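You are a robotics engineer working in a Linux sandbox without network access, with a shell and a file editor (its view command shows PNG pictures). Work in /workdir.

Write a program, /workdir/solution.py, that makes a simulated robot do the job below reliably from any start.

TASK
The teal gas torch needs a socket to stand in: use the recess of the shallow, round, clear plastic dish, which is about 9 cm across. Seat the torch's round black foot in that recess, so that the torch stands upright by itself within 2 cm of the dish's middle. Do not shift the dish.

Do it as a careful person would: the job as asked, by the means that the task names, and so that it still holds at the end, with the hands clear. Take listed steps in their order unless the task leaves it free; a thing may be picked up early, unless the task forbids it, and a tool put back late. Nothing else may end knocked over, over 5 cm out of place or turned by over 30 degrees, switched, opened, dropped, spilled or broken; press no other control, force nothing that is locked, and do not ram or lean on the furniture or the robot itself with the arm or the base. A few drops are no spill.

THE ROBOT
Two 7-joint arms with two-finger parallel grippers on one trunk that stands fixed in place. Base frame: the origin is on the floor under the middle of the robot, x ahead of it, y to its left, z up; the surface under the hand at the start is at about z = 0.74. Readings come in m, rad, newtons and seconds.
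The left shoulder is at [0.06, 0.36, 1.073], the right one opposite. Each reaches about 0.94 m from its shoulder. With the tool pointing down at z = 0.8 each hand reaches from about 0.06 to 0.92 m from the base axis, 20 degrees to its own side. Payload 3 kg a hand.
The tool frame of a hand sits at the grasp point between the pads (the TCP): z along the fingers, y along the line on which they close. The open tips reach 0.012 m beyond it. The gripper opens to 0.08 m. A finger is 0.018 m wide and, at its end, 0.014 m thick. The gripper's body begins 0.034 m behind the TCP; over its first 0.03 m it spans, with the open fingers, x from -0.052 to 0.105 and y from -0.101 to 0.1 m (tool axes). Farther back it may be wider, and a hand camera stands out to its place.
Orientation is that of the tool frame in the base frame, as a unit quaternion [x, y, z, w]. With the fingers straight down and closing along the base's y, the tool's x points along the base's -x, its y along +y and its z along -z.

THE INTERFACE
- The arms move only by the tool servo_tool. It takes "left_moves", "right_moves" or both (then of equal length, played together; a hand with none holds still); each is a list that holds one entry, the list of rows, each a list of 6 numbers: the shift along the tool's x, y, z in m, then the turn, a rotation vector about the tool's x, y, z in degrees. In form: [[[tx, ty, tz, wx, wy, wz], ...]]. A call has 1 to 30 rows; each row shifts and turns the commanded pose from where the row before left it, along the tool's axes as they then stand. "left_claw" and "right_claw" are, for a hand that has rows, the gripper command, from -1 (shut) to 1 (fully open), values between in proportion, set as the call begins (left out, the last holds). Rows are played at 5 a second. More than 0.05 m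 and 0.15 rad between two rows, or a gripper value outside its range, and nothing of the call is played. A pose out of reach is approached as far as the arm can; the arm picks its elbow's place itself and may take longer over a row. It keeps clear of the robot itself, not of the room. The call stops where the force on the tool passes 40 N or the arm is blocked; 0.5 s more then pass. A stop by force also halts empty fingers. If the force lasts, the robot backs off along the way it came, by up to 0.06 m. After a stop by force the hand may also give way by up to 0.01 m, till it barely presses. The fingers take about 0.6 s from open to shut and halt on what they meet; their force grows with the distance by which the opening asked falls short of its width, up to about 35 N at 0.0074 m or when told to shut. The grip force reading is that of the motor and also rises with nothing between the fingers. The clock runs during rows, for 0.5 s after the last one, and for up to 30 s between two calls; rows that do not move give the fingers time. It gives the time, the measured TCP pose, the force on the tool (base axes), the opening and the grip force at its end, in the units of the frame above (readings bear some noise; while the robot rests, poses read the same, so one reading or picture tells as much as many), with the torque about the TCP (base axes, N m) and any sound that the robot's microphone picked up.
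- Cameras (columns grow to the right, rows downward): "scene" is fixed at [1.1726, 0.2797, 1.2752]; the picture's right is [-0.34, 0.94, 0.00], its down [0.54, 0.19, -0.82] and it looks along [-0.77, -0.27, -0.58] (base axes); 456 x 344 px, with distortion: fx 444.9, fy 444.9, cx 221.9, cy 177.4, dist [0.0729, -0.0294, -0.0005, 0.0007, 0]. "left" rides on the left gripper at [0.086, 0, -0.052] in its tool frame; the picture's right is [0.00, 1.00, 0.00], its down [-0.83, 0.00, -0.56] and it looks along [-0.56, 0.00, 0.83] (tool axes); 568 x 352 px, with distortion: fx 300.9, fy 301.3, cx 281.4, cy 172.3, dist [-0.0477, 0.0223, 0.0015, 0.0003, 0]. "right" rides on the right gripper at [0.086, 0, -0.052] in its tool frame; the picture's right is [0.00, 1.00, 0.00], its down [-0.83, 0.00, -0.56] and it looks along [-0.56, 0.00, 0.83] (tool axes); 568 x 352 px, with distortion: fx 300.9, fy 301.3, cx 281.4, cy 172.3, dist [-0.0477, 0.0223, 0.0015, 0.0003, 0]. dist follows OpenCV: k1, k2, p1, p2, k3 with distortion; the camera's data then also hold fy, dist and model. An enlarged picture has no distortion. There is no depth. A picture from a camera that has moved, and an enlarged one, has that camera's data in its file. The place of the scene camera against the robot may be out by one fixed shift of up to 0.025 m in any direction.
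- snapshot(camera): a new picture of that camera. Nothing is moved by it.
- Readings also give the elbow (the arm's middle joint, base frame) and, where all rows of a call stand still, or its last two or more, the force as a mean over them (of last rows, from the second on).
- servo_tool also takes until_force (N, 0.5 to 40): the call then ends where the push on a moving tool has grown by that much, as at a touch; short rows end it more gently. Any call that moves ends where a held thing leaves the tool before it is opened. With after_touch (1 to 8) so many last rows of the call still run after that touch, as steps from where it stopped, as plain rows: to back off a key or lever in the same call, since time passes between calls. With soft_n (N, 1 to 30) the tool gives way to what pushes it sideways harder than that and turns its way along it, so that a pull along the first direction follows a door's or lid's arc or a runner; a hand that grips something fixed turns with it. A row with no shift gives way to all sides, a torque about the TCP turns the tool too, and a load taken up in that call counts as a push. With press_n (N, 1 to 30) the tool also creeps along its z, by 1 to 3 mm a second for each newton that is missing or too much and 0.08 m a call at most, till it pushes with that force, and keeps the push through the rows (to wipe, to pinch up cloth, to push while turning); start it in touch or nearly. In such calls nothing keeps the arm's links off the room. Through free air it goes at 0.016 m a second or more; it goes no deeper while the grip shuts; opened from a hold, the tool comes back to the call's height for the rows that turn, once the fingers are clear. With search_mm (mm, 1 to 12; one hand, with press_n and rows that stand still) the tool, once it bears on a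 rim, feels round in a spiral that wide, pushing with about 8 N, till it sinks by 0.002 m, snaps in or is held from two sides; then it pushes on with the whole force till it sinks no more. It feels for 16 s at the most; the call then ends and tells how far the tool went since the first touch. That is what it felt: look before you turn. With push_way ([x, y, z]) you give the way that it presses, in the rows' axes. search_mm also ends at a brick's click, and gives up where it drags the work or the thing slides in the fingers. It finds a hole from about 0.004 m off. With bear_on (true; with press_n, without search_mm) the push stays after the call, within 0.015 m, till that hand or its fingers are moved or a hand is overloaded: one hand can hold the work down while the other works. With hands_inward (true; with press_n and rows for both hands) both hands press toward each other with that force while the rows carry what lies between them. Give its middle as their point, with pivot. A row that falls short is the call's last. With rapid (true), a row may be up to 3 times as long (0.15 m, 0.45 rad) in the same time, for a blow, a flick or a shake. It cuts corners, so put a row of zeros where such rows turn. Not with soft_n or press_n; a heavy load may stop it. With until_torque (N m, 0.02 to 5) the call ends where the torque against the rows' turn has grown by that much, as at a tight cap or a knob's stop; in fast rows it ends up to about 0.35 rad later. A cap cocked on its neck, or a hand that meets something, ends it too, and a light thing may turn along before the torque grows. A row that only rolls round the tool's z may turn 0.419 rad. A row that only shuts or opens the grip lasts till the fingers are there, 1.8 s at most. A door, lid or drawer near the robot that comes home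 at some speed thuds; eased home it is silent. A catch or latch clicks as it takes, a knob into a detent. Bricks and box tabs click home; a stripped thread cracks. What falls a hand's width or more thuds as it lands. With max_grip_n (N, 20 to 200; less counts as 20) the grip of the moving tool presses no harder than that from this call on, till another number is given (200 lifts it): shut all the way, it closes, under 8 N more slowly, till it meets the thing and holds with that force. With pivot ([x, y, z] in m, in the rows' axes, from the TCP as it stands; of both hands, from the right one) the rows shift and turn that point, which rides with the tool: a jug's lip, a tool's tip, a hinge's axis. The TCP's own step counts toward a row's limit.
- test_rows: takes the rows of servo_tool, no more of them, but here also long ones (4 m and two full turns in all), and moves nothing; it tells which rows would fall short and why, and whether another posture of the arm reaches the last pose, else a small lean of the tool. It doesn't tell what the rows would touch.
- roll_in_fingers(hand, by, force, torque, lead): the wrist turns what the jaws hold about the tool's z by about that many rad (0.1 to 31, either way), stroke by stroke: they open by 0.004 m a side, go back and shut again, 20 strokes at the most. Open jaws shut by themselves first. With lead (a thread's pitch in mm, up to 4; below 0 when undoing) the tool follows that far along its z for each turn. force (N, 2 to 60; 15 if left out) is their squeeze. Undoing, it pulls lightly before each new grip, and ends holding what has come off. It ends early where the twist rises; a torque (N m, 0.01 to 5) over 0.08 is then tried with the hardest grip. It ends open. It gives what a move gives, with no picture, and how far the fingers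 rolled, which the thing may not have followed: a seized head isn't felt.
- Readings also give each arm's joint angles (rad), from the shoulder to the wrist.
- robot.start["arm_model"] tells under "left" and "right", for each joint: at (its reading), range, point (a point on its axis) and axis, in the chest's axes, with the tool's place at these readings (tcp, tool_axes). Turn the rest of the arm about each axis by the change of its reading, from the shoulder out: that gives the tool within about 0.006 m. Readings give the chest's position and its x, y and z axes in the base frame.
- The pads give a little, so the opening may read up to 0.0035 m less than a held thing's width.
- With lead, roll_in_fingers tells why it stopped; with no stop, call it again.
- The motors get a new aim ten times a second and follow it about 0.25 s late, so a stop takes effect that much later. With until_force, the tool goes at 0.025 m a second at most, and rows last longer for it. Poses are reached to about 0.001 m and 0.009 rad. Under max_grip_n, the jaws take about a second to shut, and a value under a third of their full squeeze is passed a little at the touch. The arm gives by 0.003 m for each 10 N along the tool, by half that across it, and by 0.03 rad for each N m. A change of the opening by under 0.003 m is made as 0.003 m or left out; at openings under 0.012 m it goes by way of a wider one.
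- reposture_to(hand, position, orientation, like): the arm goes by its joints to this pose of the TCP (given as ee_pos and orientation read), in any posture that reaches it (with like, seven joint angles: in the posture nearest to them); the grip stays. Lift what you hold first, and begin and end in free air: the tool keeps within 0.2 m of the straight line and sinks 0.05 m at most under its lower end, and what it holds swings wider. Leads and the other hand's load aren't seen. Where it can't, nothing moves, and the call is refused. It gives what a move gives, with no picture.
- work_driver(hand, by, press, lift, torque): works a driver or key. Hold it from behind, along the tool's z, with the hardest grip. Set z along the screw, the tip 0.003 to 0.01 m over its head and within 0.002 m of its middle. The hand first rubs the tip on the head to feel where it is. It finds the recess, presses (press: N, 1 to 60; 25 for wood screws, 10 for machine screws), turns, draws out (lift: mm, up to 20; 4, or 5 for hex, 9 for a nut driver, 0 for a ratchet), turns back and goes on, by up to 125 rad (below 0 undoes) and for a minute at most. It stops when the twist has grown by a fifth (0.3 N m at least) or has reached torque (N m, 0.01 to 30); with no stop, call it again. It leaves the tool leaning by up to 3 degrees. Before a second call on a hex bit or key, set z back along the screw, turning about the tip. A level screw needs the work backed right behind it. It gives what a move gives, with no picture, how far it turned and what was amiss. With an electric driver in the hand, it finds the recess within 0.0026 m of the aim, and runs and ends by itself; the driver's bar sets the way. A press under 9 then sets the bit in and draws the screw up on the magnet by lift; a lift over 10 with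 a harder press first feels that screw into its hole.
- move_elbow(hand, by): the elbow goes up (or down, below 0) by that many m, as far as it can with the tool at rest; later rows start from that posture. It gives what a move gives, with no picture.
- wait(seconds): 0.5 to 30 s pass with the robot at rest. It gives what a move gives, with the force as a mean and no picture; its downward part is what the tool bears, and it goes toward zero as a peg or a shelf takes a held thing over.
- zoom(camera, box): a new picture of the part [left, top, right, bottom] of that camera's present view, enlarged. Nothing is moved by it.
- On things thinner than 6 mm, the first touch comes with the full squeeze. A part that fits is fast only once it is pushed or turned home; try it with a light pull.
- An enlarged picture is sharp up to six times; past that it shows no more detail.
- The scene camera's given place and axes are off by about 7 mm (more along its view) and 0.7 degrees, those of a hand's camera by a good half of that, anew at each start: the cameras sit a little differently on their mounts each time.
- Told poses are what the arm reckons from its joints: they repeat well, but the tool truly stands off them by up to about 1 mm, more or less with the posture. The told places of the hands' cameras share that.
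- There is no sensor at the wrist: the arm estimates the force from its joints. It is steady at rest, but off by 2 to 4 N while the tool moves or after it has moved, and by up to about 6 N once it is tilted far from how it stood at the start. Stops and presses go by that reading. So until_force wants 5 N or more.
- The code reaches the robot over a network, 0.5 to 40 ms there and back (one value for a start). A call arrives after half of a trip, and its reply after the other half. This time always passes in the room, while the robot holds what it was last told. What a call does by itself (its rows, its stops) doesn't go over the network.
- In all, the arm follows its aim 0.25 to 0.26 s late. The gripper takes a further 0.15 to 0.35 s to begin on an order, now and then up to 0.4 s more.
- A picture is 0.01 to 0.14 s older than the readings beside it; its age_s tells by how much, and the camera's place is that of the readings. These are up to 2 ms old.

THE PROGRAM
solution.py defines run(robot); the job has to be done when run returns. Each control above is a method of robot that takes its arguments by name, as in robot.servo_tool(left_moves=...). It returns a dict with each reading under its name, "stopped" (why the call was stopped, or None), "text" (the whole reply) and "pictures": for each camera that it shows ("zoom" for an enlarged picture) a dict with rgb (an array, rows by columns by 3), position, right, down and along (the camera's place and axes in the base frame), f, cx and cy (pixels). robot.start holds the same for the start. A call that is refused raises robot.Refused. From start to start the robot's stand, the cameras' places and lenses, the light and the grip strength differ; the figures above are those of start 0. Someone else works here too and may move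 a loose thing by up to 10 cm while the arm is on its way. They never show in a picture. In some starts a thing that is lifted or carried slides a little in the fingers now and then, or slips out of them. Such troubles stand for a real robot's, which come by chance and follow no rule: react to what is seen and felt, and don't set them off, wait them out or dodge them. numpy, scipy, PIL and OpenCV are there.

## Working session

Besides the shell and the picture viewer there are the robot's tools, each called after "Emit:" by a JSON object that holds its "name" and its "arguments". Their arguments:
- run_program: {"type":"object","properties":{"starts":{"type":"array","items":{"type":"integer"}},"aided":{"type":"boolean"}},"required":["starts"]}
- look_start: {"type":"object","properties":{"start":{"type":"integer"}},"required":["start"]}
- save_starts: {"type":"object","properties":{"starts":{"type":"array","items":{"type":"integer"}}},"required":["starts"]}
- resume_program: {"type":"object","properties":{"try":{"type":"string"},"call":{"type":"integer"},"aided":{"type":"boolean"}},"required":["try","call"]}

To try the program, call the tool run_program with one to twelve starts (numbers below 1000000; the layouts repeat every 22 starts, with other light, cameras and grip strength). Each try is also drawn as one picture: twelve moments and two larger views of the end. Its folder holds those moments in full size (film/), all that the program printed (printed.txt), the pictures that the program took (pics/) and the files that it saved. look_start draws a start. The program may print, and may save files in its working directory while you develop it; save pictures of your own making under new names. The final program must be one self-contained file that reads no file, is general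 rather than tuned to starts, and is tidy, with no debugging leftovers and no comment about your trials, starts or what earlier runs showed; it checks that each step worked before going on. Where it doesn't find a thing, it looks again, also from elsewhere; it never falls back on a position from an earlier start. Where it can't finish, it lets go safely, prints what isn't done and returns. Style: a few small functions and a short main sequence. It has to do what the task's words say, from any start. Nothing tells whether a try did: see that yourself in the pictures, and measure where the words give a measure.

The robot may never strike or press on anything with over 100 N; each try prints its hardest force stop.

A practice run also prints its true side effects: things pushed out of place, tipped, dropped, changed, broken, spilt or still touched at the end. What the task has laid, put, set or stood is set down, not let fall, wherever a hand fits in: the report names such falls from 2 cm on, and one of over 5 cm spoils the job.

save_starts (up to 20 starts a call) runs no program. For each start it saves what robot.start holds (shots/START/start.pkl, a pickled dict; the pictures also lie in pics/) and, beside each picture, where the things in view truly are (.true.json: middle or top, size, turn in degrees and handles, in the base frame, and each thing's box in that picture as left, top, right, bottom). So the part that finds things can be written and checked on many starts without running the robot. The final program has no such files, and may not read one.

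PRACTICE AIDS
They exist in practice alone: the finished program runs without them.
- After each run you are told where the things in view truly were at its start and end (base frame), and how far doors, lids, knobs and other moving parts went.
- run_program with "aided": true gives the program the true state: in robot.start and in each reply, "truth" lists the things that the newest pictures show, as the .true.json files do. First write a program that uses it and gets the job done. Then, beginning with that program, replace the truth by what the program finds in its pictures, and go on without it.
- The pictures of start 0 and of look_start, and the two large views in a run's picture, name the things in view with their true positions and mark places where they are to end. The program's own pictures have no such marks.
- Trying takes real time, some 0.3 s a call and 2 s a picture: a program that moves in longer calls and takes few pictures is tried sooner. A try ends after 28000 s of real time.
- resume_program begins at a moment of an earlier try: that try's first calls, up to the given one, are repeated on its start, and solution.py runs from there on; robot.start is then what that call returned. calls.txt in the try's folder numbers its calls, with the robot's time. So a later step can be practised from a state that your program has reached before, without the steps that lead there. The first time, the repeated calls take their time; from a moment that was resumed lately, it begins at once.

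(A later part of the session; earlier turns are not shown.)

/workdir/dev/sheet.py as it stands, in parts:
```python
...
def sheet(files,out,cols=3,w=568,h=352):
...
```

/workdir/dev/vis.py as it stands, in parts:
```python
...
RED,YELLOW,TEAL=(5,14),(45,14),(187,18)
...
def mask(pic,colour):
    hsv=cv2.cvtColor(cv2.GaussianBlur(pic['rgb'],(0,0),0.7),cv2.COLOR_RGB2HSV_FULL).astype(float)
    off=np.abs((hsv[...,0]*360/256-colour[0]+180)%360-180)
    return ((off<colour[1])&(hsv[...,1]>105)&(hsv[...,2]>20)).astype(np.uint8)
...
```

```bash
cd /workdir; cat solution.py; cat dev/p4.py; cat dev/p5.py; cat dev/sheet.py
```

```text
import numpy as np, cv2, pickle
from scipy.spatial.transform import Rotation as Rot

def tool_axes(heading, tilt, flip=False):
    h=np.array([np.cos(heading),np.sin(heading),0.]); up=np.array([0,0,1.])
    z=h*np.sin(tilt)-up*np.cos(tilt); y=np.cross(up,h)*(-1 if flip else 1)
    return np.column_stack([np.cross(y,z),y,z])

def pose(r,hand='left'):
    return np.array(r[hand+'_ee_pos']),Rot.from_quat(r[hand+'_orientation']).as_matrix()

def rows_to(p0,R0,p1,R1,step=0.03,turn=0.12):
    w=Rot.from_matrix(R0.T@R1).as_rotvec()
    n=int(max(1,np.ceil(np.linalg.norm(p1-p0)/step),np.ceil(np.linalg.norm(w)/turn)))
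    rows=[]
    for i in range(n):
        R=R0@Rot.from_rotvec(w*i/n).as_matrix()
        rows.append([*(R.T@(p1-p0)/n),*np.degrees(w/n)])
    return [[float(v) for v in r] for r in rows]

class Arm:
    def __init__(s,robot): s.robot=robot; s.r=robot.start
    def go(s,p,R,hand='left',step=0.03,**kw):
        rows=rows_to(*pose(s.r,hand),np.array(p,float),R,step)
        for i in range(0,len(rows),30):
            s.r=s.robot.servo_tool(**{hand+'_moves':[rows[i:i+30]]},**kw)
        q,Q=pose(s.r,hand)
        if s.r['stopped'] or np.linalg.norm(q-p)>0.003: print('go',hand,np.round(p,4),'err',np.round((q-p)*1000,1),'deg',round(np.degrees(Rot.from_matrix(Q.T@R).magnitude()),2),s.r['stopped'],s.r[hand+'_wrist_force'],s.r[hand+'_width'],s.r[hand+'_joint angles'],list(s.r.get('pictures',{})))
        return s.r
def truth(r,name):
    t=r['truth']
    if isinstance(t,dict): t=t.get('things',t)
    for x in t:
        if x['name']==name: return x
def project(pic,P):
    d=np.atleast_2d(P)-pic['position']
    x,y=d@pic['right']/(d@pic['along']),d@pic['down']/(d@pic['along'])
    if 'dist' in pic:
        k1,k2,p1,p2,k3=pic['dist']; r2=x*x+y*y; g=1+k1*r2+k2*r2**2+k3*r2**3
        x,y=x*g+2*p1*x*y+p2*(r2+2*x*x),y*g+p1*(r2+2*y*y)+2*p2*x*y
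    return np.column_stack([pic['f']*x+pic['cx'],pic.get('fy',pic['f'])*y+pic['cy']])
def snap(robot,c): return robot.snapshot(camera=c)['pictures'][c]
def zoom_on(robot,c,pic,P,rad):
    u=project(pic,P)[0]; s=pic['f']*rad/np.linalg.norm(P-pic['position'])
    H,W=pic['rgb'].shape[:2]
    box=[int(max(0,u[0]-s)),int(max(0,u[1]-s)),int(min(W,u[0]+s)),int(min(H,u[1]+s))]
    return robot.zoom(camera=c,box=box)['pictures']['zoom']
LOG=[]
def run(robot):
    a=Arm(robot); D=np.radians; out=[]
    k=np.array(truth(robot.start,'torch gas knob')['centre']); d=np.array(truth(robot.start,'clear wire dish')['centre'])
    H=lambda t:np.array([np.cos(t),np.sin(t),0])
    def rec(tag,pic,r):
        LOG.append(dict(tag=tag,pic=pic,truth={n:truth(r,n) for n in ('butane torch','torch gas knob','torch igniter key','clear wire dish')},pose=pose(a.r),width=a.r['left_width'],q=a.r['left_joint angles']))
    def shot(tag,cam='left'):
        r=robot.snapshot(camera=cam); p=r['pictures'][cam]; rec(tag,p,r); return p,r
    def view(hd,tilt,roll,M,dist):
        R=tool_axes(D(hd),D(tilt),True)@Rot.from_rotvec([0,0,D(roll)]).as_matrix()
        return M-R@(np.array([0.086,0,-0.052])+dist*np.array([-0.56,0,0.83])),R
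    a.go([0.42,-0.33,1.05],tool_axes(0,0),'right')
    M=np.array([*((k+d)/2)[:2],0.80])
    sc,r=shot('scene','scene'); rec('scenez',zoom_on(robot,'scene',sc,d,0.07),r)
    p,R=view(-45,70,0,M,0.33)
    a.r=robot.reposture_to(hand='left',position=list(p),orientation=list(Rot.from_matrix(R).as_quat()),like=[-0.3,0.9,0.7,1.8,2.2,0.6,-0.2])
    for i,v in enumerate([(-45,70,0,0.33),(-85,55,0,0.27),(-60,62,25,0.27),(-35,80,-25,0.27),(-45,70,0,0.27)]):
        a.go(*view(*v[:3],M,v[3])); p,r=shot('view%d'%i); rec('zoom%d'%i,zoom_on(robot,'left',p,d,0.06),r)
        out.append(f"view {v} {np.round(pose(a.r)[0],3)} {a.r['left_joint angles']}")
    hd=D(-45); R=tool_axes(hd,D(85),True)
    for c in range(6):
        k=np.array(truth(a.r if c else r,'torch gas knob')['centre']); g=np.array([*(k-0.003*H(hd))[:2],0.812])
        if c==0: a.go(g-0.09*H(hd)+[0,0,0.05],R)
        a.go(g-0.09*H(hd),R); shot('pre')
        if c==0: out.append(f"pre {a.r['left_joint angles']}")
        a.go(g,R,step=0.015)
        a.r=robot.servo_tool(left_moves=[[[0]*6]*5],left_claw=-1); p,r=shot('shut')
        last=np.array(truth(r,'torch gas knob')['centre'])-pose(a.r)[0]
        if c==0: out.append(f"shut {np.round(last*1000)} {a.r['left_width']}")
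        for j,s in enumerate([0,0.01,0.02,0.01,0,0.02,0]):
            a.go(g+[0,0,0.034]+s*H(D(45)),R,step=0.012)
            t=truth(a.r,'butane torch'); rel=np.array(truth(a.r,'torch gas knob')['centre'])-pose(a.r)[0]
            if j==0 and c==0: shot('held')
            if np.linalg.norm(rel-last)>0.002:
                shot('slid'); out.append(f"c{c} j{j} t{a.r['clock']} d{np.round((rel-last)*1000)} y{t['yaw']} tilt{t['tilt']} f{t['foot_top_z'][0]} w{a.r['left_width']} g{a.r['left_grasp_force']} {a.r['stopped']}"); last=rel
        z=pose(a.r)[0][2]-(t['foot_top_z'][0]-0.74)
        a.r=robot.servo_tool(left_moves=[rows_to(*pose(a.r),np.array([*g[:2],z-0.006]),R,0.003)],until_force=7)
        out.append(f"   touch {(pose(a.r)[0][2]-z)*1000:.1f} {bool(a.r['stopped'])} {a.r['left_wrist_force']}")
        a.r=robot.servo_tool(left_moves=[[[0]*6]*5],left_claw=1)
        a.go(pose(a.r)[0]-0.09*H(hd),R)
        if truth(a.r,'butane torch')['tilt']>3: break
    pickle.dump(LOG,open('log.pkl','wb')); open('out.txt','w').write('\n'.join(out)+'\n')
import pickle,glob,json,time
from vis import *
np.set_printoptions(precision=1,suppress=True,linewidth=200)
def coarse(pic,k,d,gap,blur,rim):
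    C=grid(np.array([*k[:2],0.750]),0.25,0.0028); img=brightness(pic,blur)
    s=ring_score(pic,img,C,FLOOR_R+0.0005,gap,40)
    if rim: s=(s+rim*ring_score(pic,img,C+RIM_H*UP,RIM_R,gap,40))/(1+rim)
    near=np.linalg.norm((C-d)[:,:2],axis=1)
    return s[near<0.02].max(),s[near>0.035].max()
sets={'view':[],'start':[]}
for f in sorted(glob.glob('../runs/010_*/log.pkl')):
    for l in pickle.load(open(f,'rb')):
        if l['tag'] in('view0','view3'): sets['view'].append((l['pic'],np.array(l['truth']['torch gas knob']['centre']),np.array(l['truth']['clear wire dish']['centre'])))
for f in sorted(glob.glob('../runs/005_*/log.pkl')):
    for l in pickle.load(open(f,'rb')):
        if l['tag'] in('survey',): sets['view'].append((l['pic'],np.array(l['truth']['torch gas knob']['centre']),np.array(l['truth']['clear wire dish']['centre'])))
for gap,blur,rim in [(0.002,0.7,0),(0.002,0.7,0.7),(0.003,0.8,0),(0.0015,0.6,0.7)]:
    t=time.time(); R=np.array([coarse(*x,gap,blur,rim) for x in sets['view']])
    print(gap,blur,rim,'true min %.2f med %.2f false max %.2f med %.2f margin min %.2f'%(R[:,0].min(),np.median(R[:,0]),R[:,1].max(),np.median(R[:,1]),(R[:,0]-R[:,1]).min()),(time.time()-t)/len(R))
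def bundle(obs,sig=0.0004):
    # obs: (landmark index, tool R, camera position, unit ray)
    def res(x):
        out=[x[:3]/0.004,x[3:6]/0.007]
        for j,R,c,d in obs:
            d2=Rot.from_rotvec(R@x[3:6]).apply(d)
            out.append(np.cross(x[6+3*j:9+3*j]-c-R@x[:3],d2)/sig)
        return np.concatenate(out)
    r=least_squares(res,np.r_[np.zeros(6),[.7,0,.8]*2]); return r.x,np.abs(r.fun[6:]).max()*sig
for use in ([0,1,2,3,4],[0,1,2,3],[0,1,2],[0,1,3]):
  print(use)
  for f in sorted(glob.glob('../runs/010_*/log.pkl')):
    L={l['tag']:l for l in pickle.load(open(f,'rb'))}; obs=[]
    k=np.array(L['view0']['truth']['torch gas knob']['centre']); d=np.array(L['view0']['truth']['clear wire dish']['centre']); d[2]=0.7525
    for i in use:
        v,z=L['view%d'%i],L['zoom%d'%i]
        for j,P in enumerate((find_knob(v['pic'])[1],fit_dish(z['pic'],d)[1])):
            r=P-v['pic']['position']; obs.append((j,v['pose'][1],v['pic']['position'],r/np.linalg.norm(r)))
    x,e=bundle(obs); print('  ',f[12:19],'cam',x[:3]*1000,np.degrees(x[3:6]),'knob',(x[6:9]-k)*1000,'dish',(x[9:]-d)*1000,'res %.1f'%(e*1000))
import pickle,glob,json,time
from vis import *
np.set_printoptions(precision=1,suppress=True,linewidth=200)
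data=[]
for f in sorted(glob.glob('../runs/010_*/log.pkl')):
    L={l['tag']:l for l in pickle.load(open(f,'rb'))}; obs=[]
    k=np.array(L['view0']['truth']['torch gas knob']['centre']); d=np.array(L['view0']['truth']['clear wire dish']['centre']); d[2]=0.7525
    for i in range(5):
        v,z=L['view%d'%i],L['zoom%d'%i]; c=v['pic']['position']; s,D=fit_dish(z['pic'],d)
        obs.append((v['pose'][1],c,find_knob(v['pic'])[1]-c,D-c,s))
    data.append((f[12:19],k,d,obs))
pickle.dump(data,open('obs.pkl','wb'))
def res(x):
    out=[]
    for n,(_,k,d,obs) in enumerate(data):
        e=x[3+6*n:9+6*n]; 
        for R,c,K,D,s in obs:
            Q=Rot.from_rotvec(R@e[3:]); K=Q.apply(K); D=Q.apply(D)*(1+x[2]); c=c+R@e[:3]
            t=k+x[0]*UP-c; K=K*np.linalg.norm(t)/np.linalg.norm(K)
            out+=[K-t,D-(d+x[1]*UP-c)]
    return np.concatenate(out)*1000
r=least_squares(res,np.zeros(3+6*len(data)))
print('knob dz, dish dz, scale',r.x[:3]*1000)
print(r.x[3:].reshape(-1,6)*[1000,1000,1000,57,57,57])
E=r.fun.reshape(len(data),5,6); print('mean');print(E.mean(0)); print('sd');print(E.std(0)); print([[round(float(o[4]),2) for o in d[3]] for d in data])
import sys,cv2,numpy as np
def sheet(files,out,cols=3,w=568,h=352):
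    ims=[]
    for f in files:
        im=cv2.imread(f) if isinstance(f,str) else f
        s=min(w/im.shape[1],h/im.shape[0]); 
        if s!=1: im=cv2.resize(im,None,fx=s,fy=s,interpolation=cv2.INTER_AREA)
        c=np.zeros((h,w,3),np.uint8); c[:im.shape[0],:im.shape[1]]=im[:h,:w]
        if isinstance(f,str): cv2.putText(c,'/'.join(f.split('/')[-3::2]),(3,14),0,0.45,(0,255,255),1)
        ims.append(c)
    while len(ims)%cols: ims.append(np.zeros_like(ims[0]))
    cv2.imwrite(out,np.vstack([np.hstack(ims[i:i+cols]) for i in range(0,len(ims),cols)]))
if __name__=='__main__': sheet(sys.argv[2:],sys.argv[1])
```

```bash
cd /workdir/dev; cat > s1.py <<'E'
import pickle,glob,cv2
from sheet import sheet
ims=[]
L=pickle.load(open('../runs/010_start0/log.pkl','rb'))
print([l['tag'] for l in L])
seen=set()
for l in L:
    if l['tag'] in ('scene','scenez','view0','zoom0','view1','pre','shut','held','slid') and l['tag'] not in seen:
        seen.add(l['tag']); ims.append(l['pic']['rgb'][...,::-1].copy())
sheet(ims,'s.png')
print(L[0]['truth'])
print({k:(v if k!='rgb' else v.shape) for k,v in L[2]['pic'].items()})
E
python s1.py; cat ../runs/010_start*/out.txt | head -150
```

```text
['scene', 'scenez', 'view0', 'zoom0', 'view1', 'zoom1', 'view2', 'zoom2', 'view3', 'zoom3', 'view4', 'zoom4', 'pre', 'shut', 'held', 'pre', 'shut', 'pre', 'shut', 'slid', 'pre', 'shut', 'pre', 'shut', 'pre', 'shut', 'slid']
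{'butane torch': {'name': 'butane torch', 'centre': [0.723, -0.016, 0.818], 'size': [0.072, 0.098, 0.156], 'yaw': -135.0, 'tilt': 0, 'foot_top_z': [0.74, 0.896]}, 'torch gas knob': {'name': 'torch gas knob', 'centre': [0.713, -0.006, 0.901], 'handles': [[0.713, -0.006, 0.902]], 'moves': 'turns', 'axis': [0.0, 0.0, 1.0], 'pivot': [0.713, -0.006, 0.896], 'now': 0.0, 'shut_open': [0.0, 120.0]}, 'torch igniter key': {'name': 'torch igniter key', 'centre': [0.694, 0.013, 0.871], 'handles': [[0.691, 0.016, 0.871]], 'moves': 'slides', 'axis': [0.71, -0.71, 0.0], 'now': -0.0, 'shut_open': [0.0, 0.005]}, 'clear wire dish': {'name': 'clear wire dish', 'centre': [0.799, 0.106, 0.754], 'size': [0.09, 0.089, 0.011], 'yaw': -135.0, 'tilt': 0, 'foot_top_z': [0.749, 0.76]}}
{'position': array([0.6199, 0.1883, 1.0678]), 'right': array([-7.091e-01, -7.051e-01,  7.000e-04]), 'down': array([-0.5705,  0.5731, -0.5882]), 'along': array([ 0.4144, -0.4175, -0.8087]), 'f': 300.9, 'cx': 281.4, 'cy': 172.3, 'fy': 301.3, 'dist': array([-0.0477,  0.0223,  0.0015,  0.0003,  0.    ]), 'model': 'radial', 'age_s': 0.102, 'rgb': (352, 568, 3)}
view (-45, 70, 0, 0.33) [0.633 0.174 0.969] [-0.733, 0.337, 0.984, 2.276, 2.276, 0.539, 0.302]
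view (-85, 55, 0, 0.27) [0.746 0.153 0.951] [-0.379, 0.716, 0.627, 1.662, 0.766, 0.84, 1.225]
view (-60, 62, 25, 0.27) [0.67  0.144 0.932] [-0.714, 0.698, 1.082, 2.07, 1.576, 0.258, 0.197]
view (-35, 80, -25, 0.27) [0.642 0.164 0.888] [-0.901, 0.915, 1.084, 2.236, 2.623, 0.672, -0.072]
view (-45, 70, 0, 0.27) [0.657 0.148 0.92 ] [-0.777, 0.747, 1.089, 2.091, 2.421, 0.34, -0.152]
pre [-0.52, 1.075, 0.857, 2.021, 2.423, 0.806, -0.396]
shut [ 2.  0. 89.] 0.0392
   touch 0.2 True [-3.6, 2.6, 4.6]
   touch -0.4 True [-3.2, 0.9, 5.1]
c2 j5 t60.1 d[-0. -1. -4.] y-131.0 tilt1 f0.769 w0.0389 g35.2 None
   touch -0.5 True [-3.3, 1.3, 1.8]
   touch -0.2 True [-4.0, 0.8, 4.6]
   touch -0.1 True [-4.9, 3.0, 4.1]
c5 j5 t111.8 d[ 0. -1. -6.] y-126.0 tilt0 f0.767 w0.0392 g35.2 None
   touch -0.7 True [-4.6, 2.2, 5.4]
view (-45, 70, 0, 0.33) [0.702 0.103 0.968] [-0.438, 0.585, 0.857, 1.925, 2.356, 0.337, 0.18]
view (-85, 55, 0, 0.27) [0.817 0.082 0.952] [-0.12, 0.958, 0.513, 1.211, 0.677, 0.909, 1.401]
view (-60, 62, 25, 0.27) [0.741 0.074 0.932] [-0.454, 0.892, 1.016, 1.78, 1.258, 0.122, 0.483]
view (-35, 80, -25, 0.27) [0.712 0.093 0.889] [-0.681, 1.119, 1.084, 1.902, 2.742, 0.543, -0.246]
view (-45, 70, 0, 0.27) [0.728 0.078 0.92 ] [-0.52, 0.983, 1.045, 1.695, 2.531, 0.162, -0.333]
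pre [-0.349, 1.283, 0.927, 1.635, 2.423, 0.621, -0.426]
shut [ 3. -4. 89.] 0.0391
   touch -0.4 True [1.5, 0.4, 1.6]
   touch 0.0 True [1.3, 1.9, 1.1]
   touch -0.6 True [0.8, 2.6, -0.2]
   touch -0.8 True [1.1, 1.9, 1.5]
   touch -0.5 True [0.7, 1.6, 1.9]
   touch -0.4 True [1.0, 2.1, 2.1]
view (-45, 70, 0, 0.33) [0.667 0.138 0.969] [-0.588, 0.466, 0.925, 2.107, 2.327, 0.424, 0.232]
view (-85, 55, 0, 0.27) [0.782 0.118 0.952] [-0.25, 0.822, 0.571, 1.468, 0.719, 0.855, 1.307]
view (-60, 62, 25, 0.27) [0.705 0.108 0.933] [-0.606, 0.826, 1.084, 1.929, 1.436, 0.154, 0.297]
view (-35, 80, -25, 0.27) [0.677 0.13  0.888] [-0.792, 1.016, 1.08, 2.072, 2.683, 0.595, -0.15]
view (-45, 70, 0, 0.27) [0.692 0.114 0.92 ] [-0.651, 0.864, 1.061, 1.909, 2.489, 0.264, -0.248]
pre [-0.442, 1.182, 0.894, 1.836, 2.435, 0.714, -0.424]
shut [ 3. -3. 89.] 0.0395
   touch 0.0 True [-0.8, -0.4, -1.9]
   touch 0.2 True [-0.4, 0.0, -1.2]
   touch -0.4 True [-1.2, 1.2, 0.1]
   touch -0.4 True [-0.7, -0.6, -1.2]
c4 j0 t92.5 d[ -1.   0. -35.] y-135.0 tilt0 f0.74 w0.0392 g21.3 None
   touch -2.0 True [0.2, 0.8, -3.4]
c5 j0 t109.1 d[-2.  2.  0.] y-135.0 tilt1 f0.772 w0.0392 g22.0 None
   touch 2.9 True [-1.2, 0.0, -0.9]
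view (-45, 70, 0, 0.33) [0.667 0.139 0.969] [-0.585, 0.463, 0.92, 2.11, 2.325, 0.428, 0.23]
view (-85, 55, 0, 0.27) [0.782 0.118 0.952] [-0.251, 0.82, 0.571, 1.47, 0.731, 0.85, 1.299]
view (-60, 62, 25, 0.27) [0.704 0.109 0.933] [-0.597, 0.81, 1.072, 1.93, 1.436, 0.162, 0.314]
view (-35, 80, -25, 0.27) [0.677 0.13  0.888] [-0.791, 1.012, 1.079, 2.073, 2.679, 0.597, -0.148]
view (-45, 70, 0, 0.27) [0.692 0.113 0.92 ] [-0.646, 0.86, 1.056, 1.908, 2.492, 0.267, -0.248]
pre [-0.429, 1.169, 0.88, 1.838, 2.423, 0.726, -0.403]
shut [ 2. -2. 90.] 0.0393
c0 j0 t20.8 d[ -2.   2. -29.] y-123.0 tilt0 f0.744 w0.0389 g32.3 None
   touch -0.7 True [-2.9, -1.2, 1.8]
   touch 0.2 True [-2.5, -2.5, 1.3]
c2 j0 t53.8 d[ -1.   0. -28.] y-126.0 tilt0 f0.744 w0.0389 g32.1 None
   touch -0.4 True [-2.4, -1.3, 2.5]
   touch -0.1 True [-2.2, -1.7, 2.0]
   touch 0.1 True [-2.9, -0.7, 2.1]
c5 j0 t104.0 d[ -1.  -1. -30.] y-126.0 tilt1 f0.742 w0.0389 g32.0 None
   touch 0.1 True [-1.5, -0.9, 2.6]
view (-45, 70, 0, 0.33) [0.702 0.103 0.969] [-0.435, 0.576, 0.848, 1.93, 2.37, 0.347, 0.171]
view (-85, 55, 0, 0.27) [0.818 0.083 0.952] [-0.122, 0.955, 0.511, 1.218, 0.689, 0.904, 1.393]
view (-60, 62, 25, 0.27) [0.741 0.073 0.933] [-0.443, 0.88, 0.997, 1.78, 1.248, 0.141, 0.51]
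view (-35, 80, -25, 0.27) [0.712 0.094 0.888] [-0.677, 1.112, 1.077, 1.902, 2.74, 0.546, -0.243]
view (-45, 70, 0, 0.27) [0.728 0.079 0.919] [-0.525, 0.984, 1.045, 1.7, 2.534, 0.173, -0.335]
pre [-0.346, 1.286, 0.929, 1.628, 2.417, 0.611, -0.422]
shut [ 3. -3. 89.] 0.0392
c0 j0 t23.4 d[ -1.   1. -25.] y-136.0 tilt0 f0.748 w0.0392 g43.1 None
c0 j6 t28.3 d[ 1. -1. -3.] y-139.0 tilt2 f0.744 w0.0388 g43.0 None
   touch -1.9 True [0.4, -0.4, 4.8]
   touch -0.3 True [-0.8, -0.7, 4.9]
   touch -0.1 True [0.2, -0.1, 4.1]
c3 j4 t78.2 d[ 0. -0. -2.] y-142.0 tilt0 f0.772 w0.0392 g42.8 None
   touch -0.4 True [-0.1, 1.5, 4.4]
   touch 0.0 True [-0.2, -1.5, 5.2]
   touch 0.2 True [-0.4, -0.4, 4.0]
view (-45, 70, 0, 0.33) [0.632 0.173 0.969] [-0.852, 0.415, 1.115, 2.26, 2.288, 0.469, 0.22]
view (-85, 55, 0, 0.27) [0.748 0.153 0.952] [-0.428, 0.744, 0.691, 1.663, 0.716, 0.815, 1.244]
view (-60, 62, 25, 0.27) [0.669 0.142 0.934] [-0.827, 0.881, 1.26, 2.08, 1.424, 0.068, 0.218]
view (-35, 80, -25, 0.27) [0.642 0.166 0.887] [-0.977, 1.051, 1.147, 2.215, 2.623, 0.602, -0.204]
view (-45, 70, 0, 0.27) [0.658 0.148 0.92 ] [-0.834, 0.852, 1.157, 2.061, 2.475, 0.279, -0.297]
pre [-0.595, 1.168, 0.932, 2.007, 2.396, 0.747, -0.476]
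shut [ 2. -2. 89.] 0.0392
   touch -0.4 True [-1.9, -1.5, 0.2]
   touch -0.5 True [0.2, 0.1, -0.5]
   touch -0.3 True [-1.0, 0.0, -0.7]
c3 j0 t74.3 d[ -1.   1. -29.] y-142.0 tilt1 f0.746 w0.0388 g37.3 None
   touch -0.3 True [-0.5, -0.7, -0.6]
c4 j0 t89.7 d[ -0.   1. -34.] y-144.0 tilt0 f0.74 w0.0388 g37.5 None
   touch -0.3 True [-1.3, -0.6, -0.5]
   touch -0.2 True [-0.3, 0.6, 0.6]
```

View /workdir/dev/s.png

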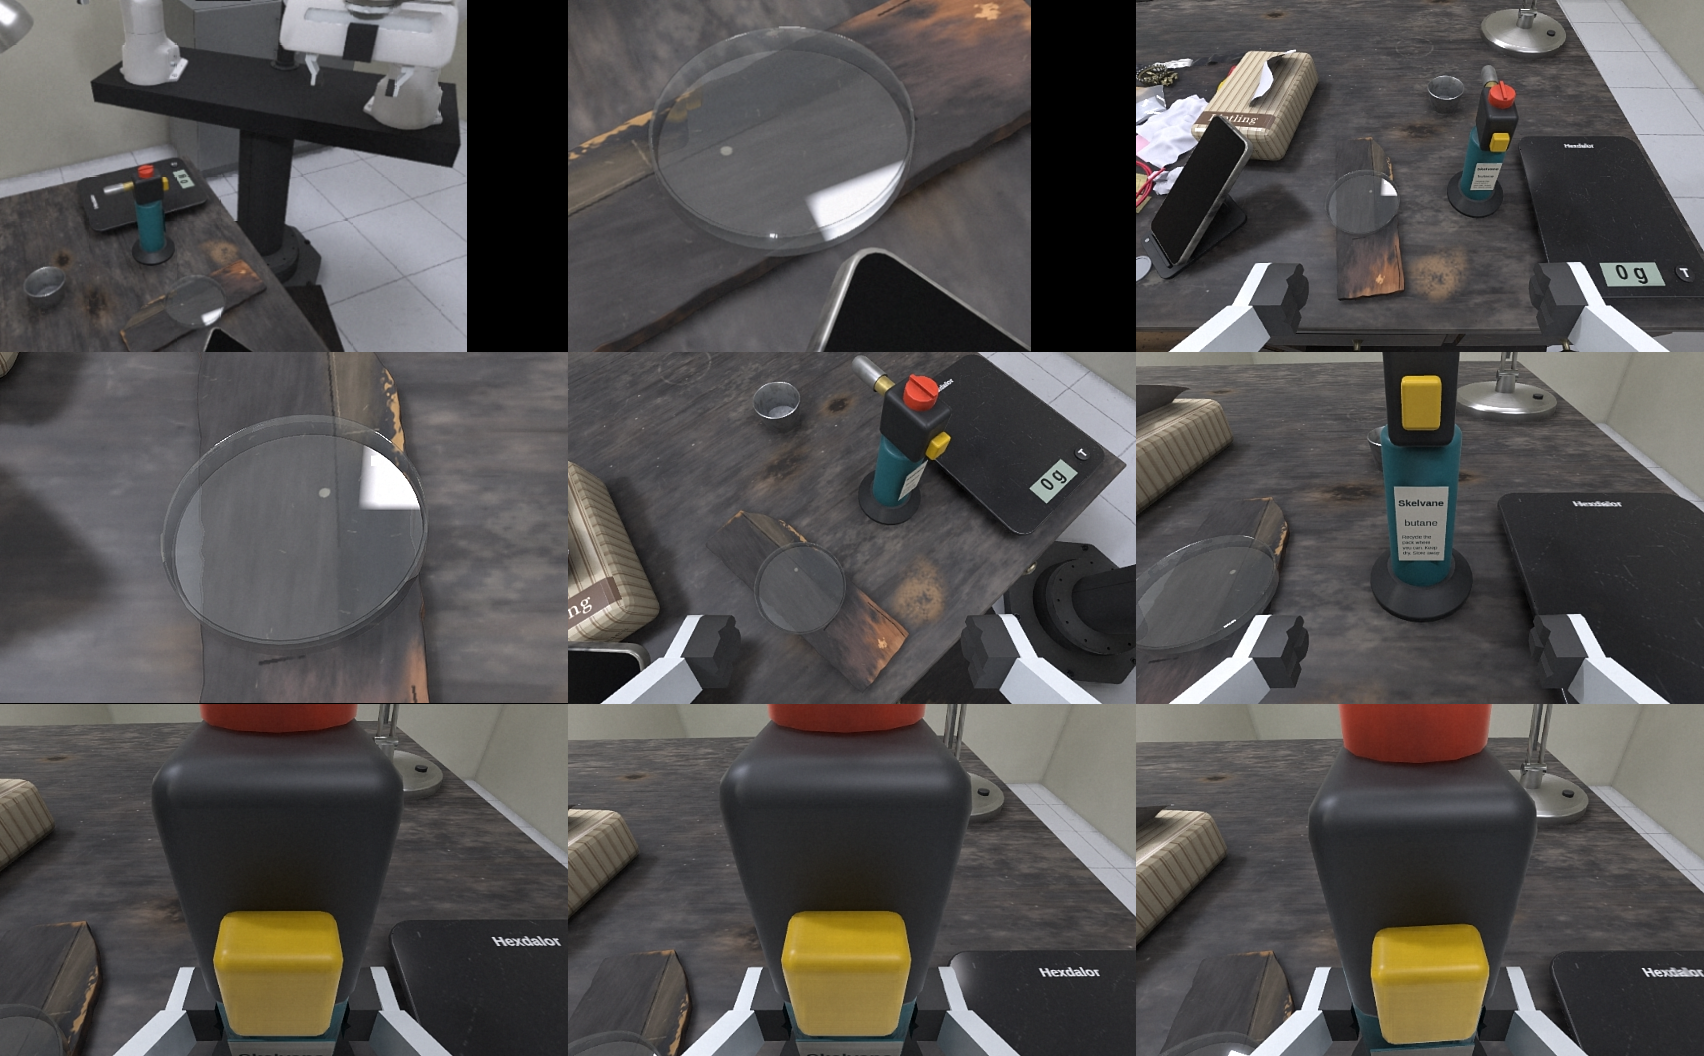

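```bash
cd /workdir/dev; cat > s1.py <<'E'
import pickle,glob,cv2,numpy as np
from sheet import sheet
from vis import *
np.set_printoptions(precision=1,suppress=True,linewidth=200)
ims=[]
for f in sorted(glob.glob('../runs/010_*/log.pkl')):
    L=pickle.load(open(f,'rb'))
    for l in L:
        if l['tag'] in ('shut','held','slid'):
            m=mask(l['pic'],YELLOW); n,_,st,mid=cv2.connectedComponentsWithStats(m); i=1+st[1:,4].argmax()
            r=mask(l['pic'],RED); n,_,sr,mr=cv2.connectedComponentsWithStats(r); j=1+sr[1:,4].argmax()
            p,R=l['pose']; k=np.array(l['truth']['torch gas knob']['centre'])
            print(f[12:19],l['tag'],(R.T@(k-p))*1000,l['truth']['butane torch']['yaw'],'key',st[i],mid[i],'knob',sr[j],mr[j])
        if l['tag']=='slid': ims.append(l['pic']['rgb'][...,::-1].copy())
sheet(ims[:12],'s.png',cols=4,w=426,h=264)
E
python s1.py
```

```text
start0/ shut [89.1 -1.5 -6.1] -135.0 key [  212   182   132   148 15316] [278.5 260.1] knob [ 200    0  156   33 4355] [278.2  14.1]
start0/ held [88.9 -1.3 -6.1] -135.0 key [  212   185   132   145 15057] [278.3 261.3] knob [ 201    0  155   33 4358] [278.2  14.1]
start0/ shut [90.  -0.8 -4.6] -135.0 key [  216   174   130   143 14893] [281.  248.3] knob [ 206    0  150   23 2737] [281.6   9.2]
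start0/ shut [89.5 -2.2 -5.3] -135.0 key [  209   185   132   143 14991] [275.8 258.8] knob [ 198    0  154   30 3806] [274.5  12.4]
start0/ slid [85.  -1.1 -4.5] -131.0 key [  233   204   121   134 12811] [292.1 273.2] knob [ 203    0  152   63 8336] [278.6  28.2]
start0/ shut [89.6 -1.1 -4.2] -131.0 key [  231   177   128   142 14482] [293.4 249. ] knob [ 203    0  150   25 3097] [277.6  10.4]
start0/ shut [89.3 -1.5 -4.8] -131.0 key [  228   182   130   142 14603] [291.4 254.3] knob [ 202    0  152   29 3606] [277.5  11.9]
start0/ shut [89.5 -1.1 -5.8] -128.0 key [  244   177   129   145 14537] [305.3 250.6] knob [ 203    0  151   26 3237] [278.6  10.7]
start0/ slid [83.2 -0.9 -4.1] -126.0 key [  252   203   121   132 12420] [309.5 268.4] knob [ 204    0  152   59 7766] [279.5  26.1]Traceback (most recent call last):
  File "/workdir/dev/s1.py", line 11, in <module>
    r=mask(l['pic'],RED); n,_,sr,mr=cv2.connectedComponentsWithStats(r); j=1+sr[1:,4].argmax()
                                                                             ~~~~~~~~~~~~~~~^^
ValueError: attempt to get argmax of an empty sequence
```

View /workdir/dev/s.png

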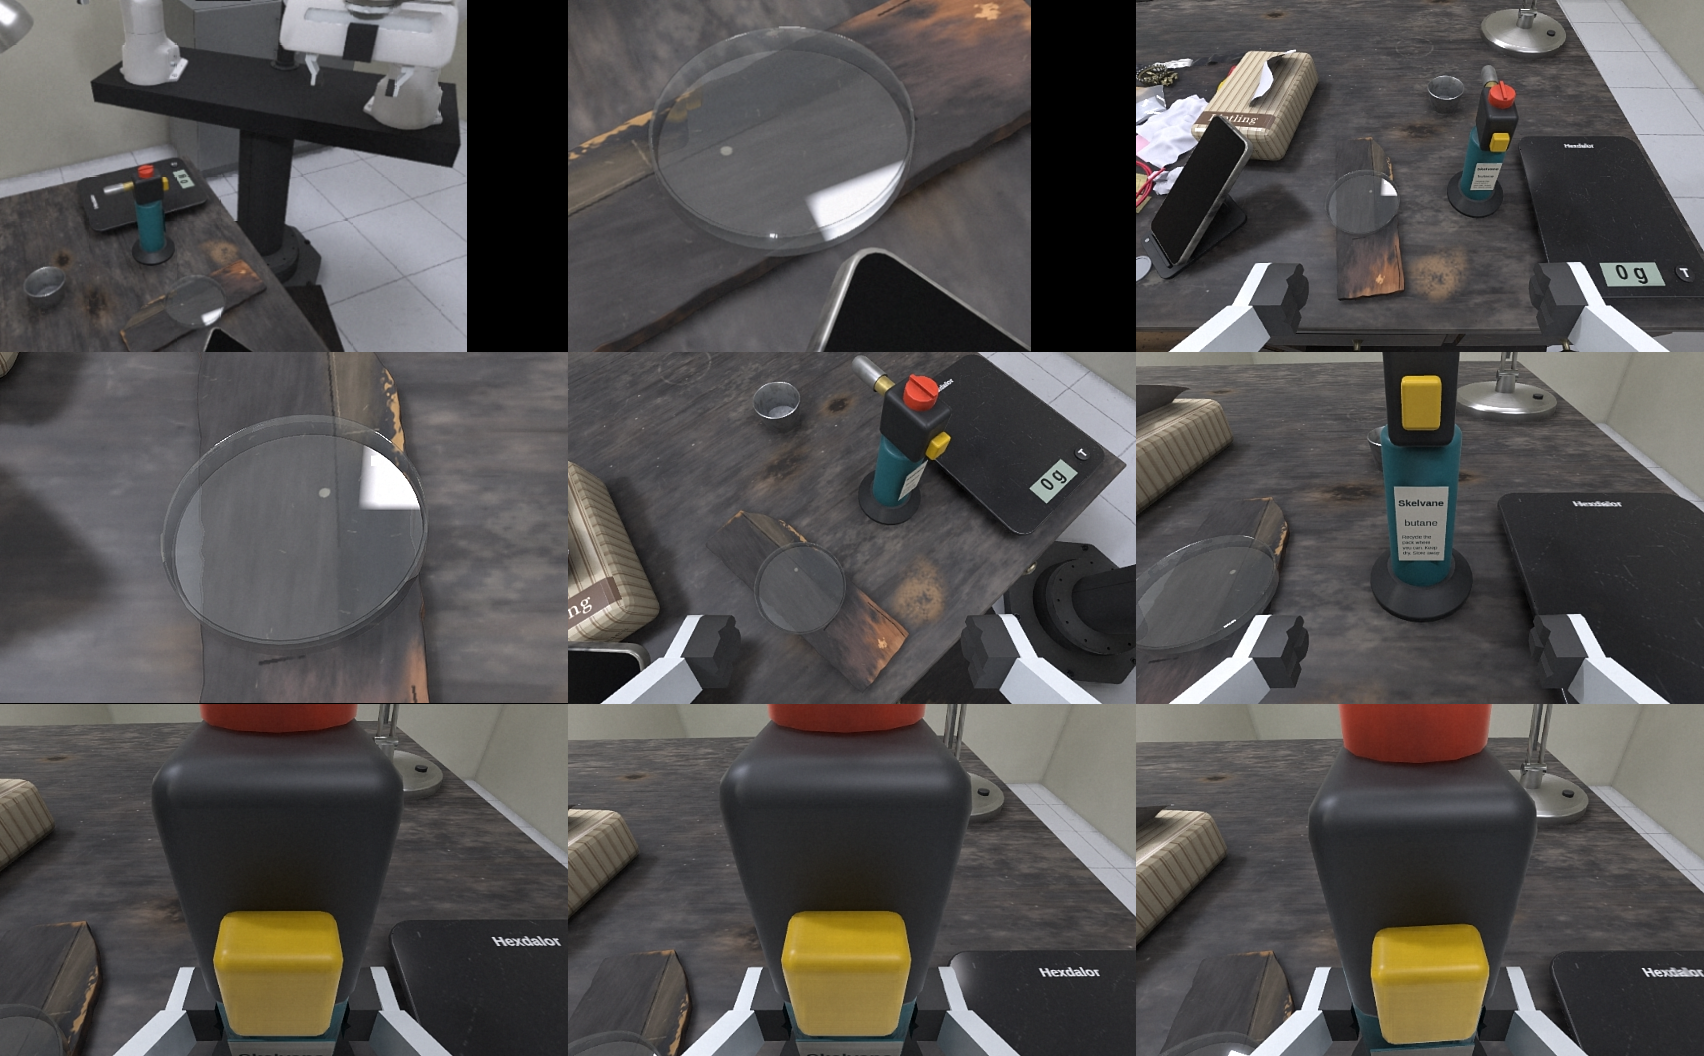

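```bash
cd /workdir/dev; cat > s1.py <<'E'
import pickle,glob,cv2,numpy as np
from sheet import sheet
from vis import *
np.set_printoptions(precision=1,suppress=True,linewidth=200)
ims=[]
def big(m):
    n,_,st,mid=cv2.connectedComponentsWithStats(m)
    if n<2: return None
    i=1+st[1:,4].argmax(); x,y,w,h,a=st[i]; return [int(v) for v in (x,x+w,y,y+h)]
for f in sorted(glob.glob('../runs/010_*/log.pkl'))[1:]:
    L=pickle.load(open(f,'rb'))
    for i,l in enumerate(L):
        if l['tag']=='slid' or (i+1<len(L) and L[i+1]['tag'] in('slid','held') and l['tag']=='shut'):
            p,R=l['pose']; k=np.array(l['truth']['torch gas knob']['centre'])
            print(f[17:19],l['tag'],(R.T@(k-p))*1000,l['truth']['butane torch']['yaw'],'key',big(mask(l['pic'],YELLOW)),'knob',big(mask(l['pic'],RED)))
        if l['tag']=='slid': ims.append(l['pic']['rgb'][...,::-1].copy())
sheet(ims[:12],'s.png',cols=4,w=426,h=264)
E
python s1.py
```

```text
12 shut [89.4  0.8 -3.2] -135.0 key [196, 336, 149, 308] knob None
20 shut [89.2 -0.3 -3.8] -135.0 key [168, 302, 185, 330] knob [169, 323, 0, 30]
20 shut [88.8 -0.3 -4.6] -134.0 key [170, 305, 188, 335] knob [167, 324, 0, 34]
20 slid [53.9 -0.  -2.2] -135.0 key [216, 293, 334, 352] knob [199, 313, 116, 234]
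20 shut [88.7  0.1 -5.3] -135.0 key [171, 307, 194, 344] knob [166, 328, 0, 39]
20 slid [88.9 -0.1 -6.2] -135.0 key [171, 307, 198, 345] knob [167, 328, 0, 39]
5/ shut [89.4  0.  -4.7] -135.0 key [183, 330, 160, 330] knob [233, 311, 0, 3]
5/ slid [60.3  0.1 -4.5] -123.0 key [255, 344, 319, 352] knob [203, 332, 81, 209]
5/ shut [88.8 -0.1 -5.7] -124.0 key [240, 390, 168, 344] knob [203, 334, 0, 8]
5/ slid [60.5  0.5 -4.5] -126.0 key [251, 340, 319, 352] knob [207, 337, 78, 207]
5/ shut [88.3 -0.2 -3.2] -127.0 key [229, 367, 171, 328] knob [193, 332, 0, 11]
5/ slid [58.7  1.3 -1.1] -126.0 key [253, 341, 311, 352] knob [214, 336, 83, 205]
7/ shut [88.6 -0.1 -3.9] -135.0 key [230, 337, 186, 304] knob [214, 351, 0, 56]
7/ slid [63.8 -0.1 -3.1] -136.0 key [243, 322, 290, 352] knob [229, 339, 83, 191]
7/ slid [61.4  0.  -1.2] -139.0 key [233, 310, 289, 352] knob [229, 334, 90, 193]
7/ shut [89.2  0.2 -5. ] -139.0 key [217, 325, 182, 306] knob [215, 353, 0, 54]
7/ slid [87.  -0.6 -4.9] -142.0 key [205, 310, 194, 314] knob [213, 351, 0, 68]
9/ shut [89.1  0.4 -4.9] -135.0 key [203, 339, 148, 303] knob None
9/ shut [89.7  0.4 -6. ] -135.0 key [202, 341, 148, 300] knob None
9/ slid [60.9 -0.3 -4.8] -142.0 key [207, 296, 294, 352] knob [207, 332, 62, 183]
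9/ shut [89.4  0.8 -4.5] -142.0 key [169, 306, 142, 299] knob None
9/ slid [55.5  0.3 -2.1] -144.0 key [208, 291, 298, 352] knob [216, 329, 85, 199]
```

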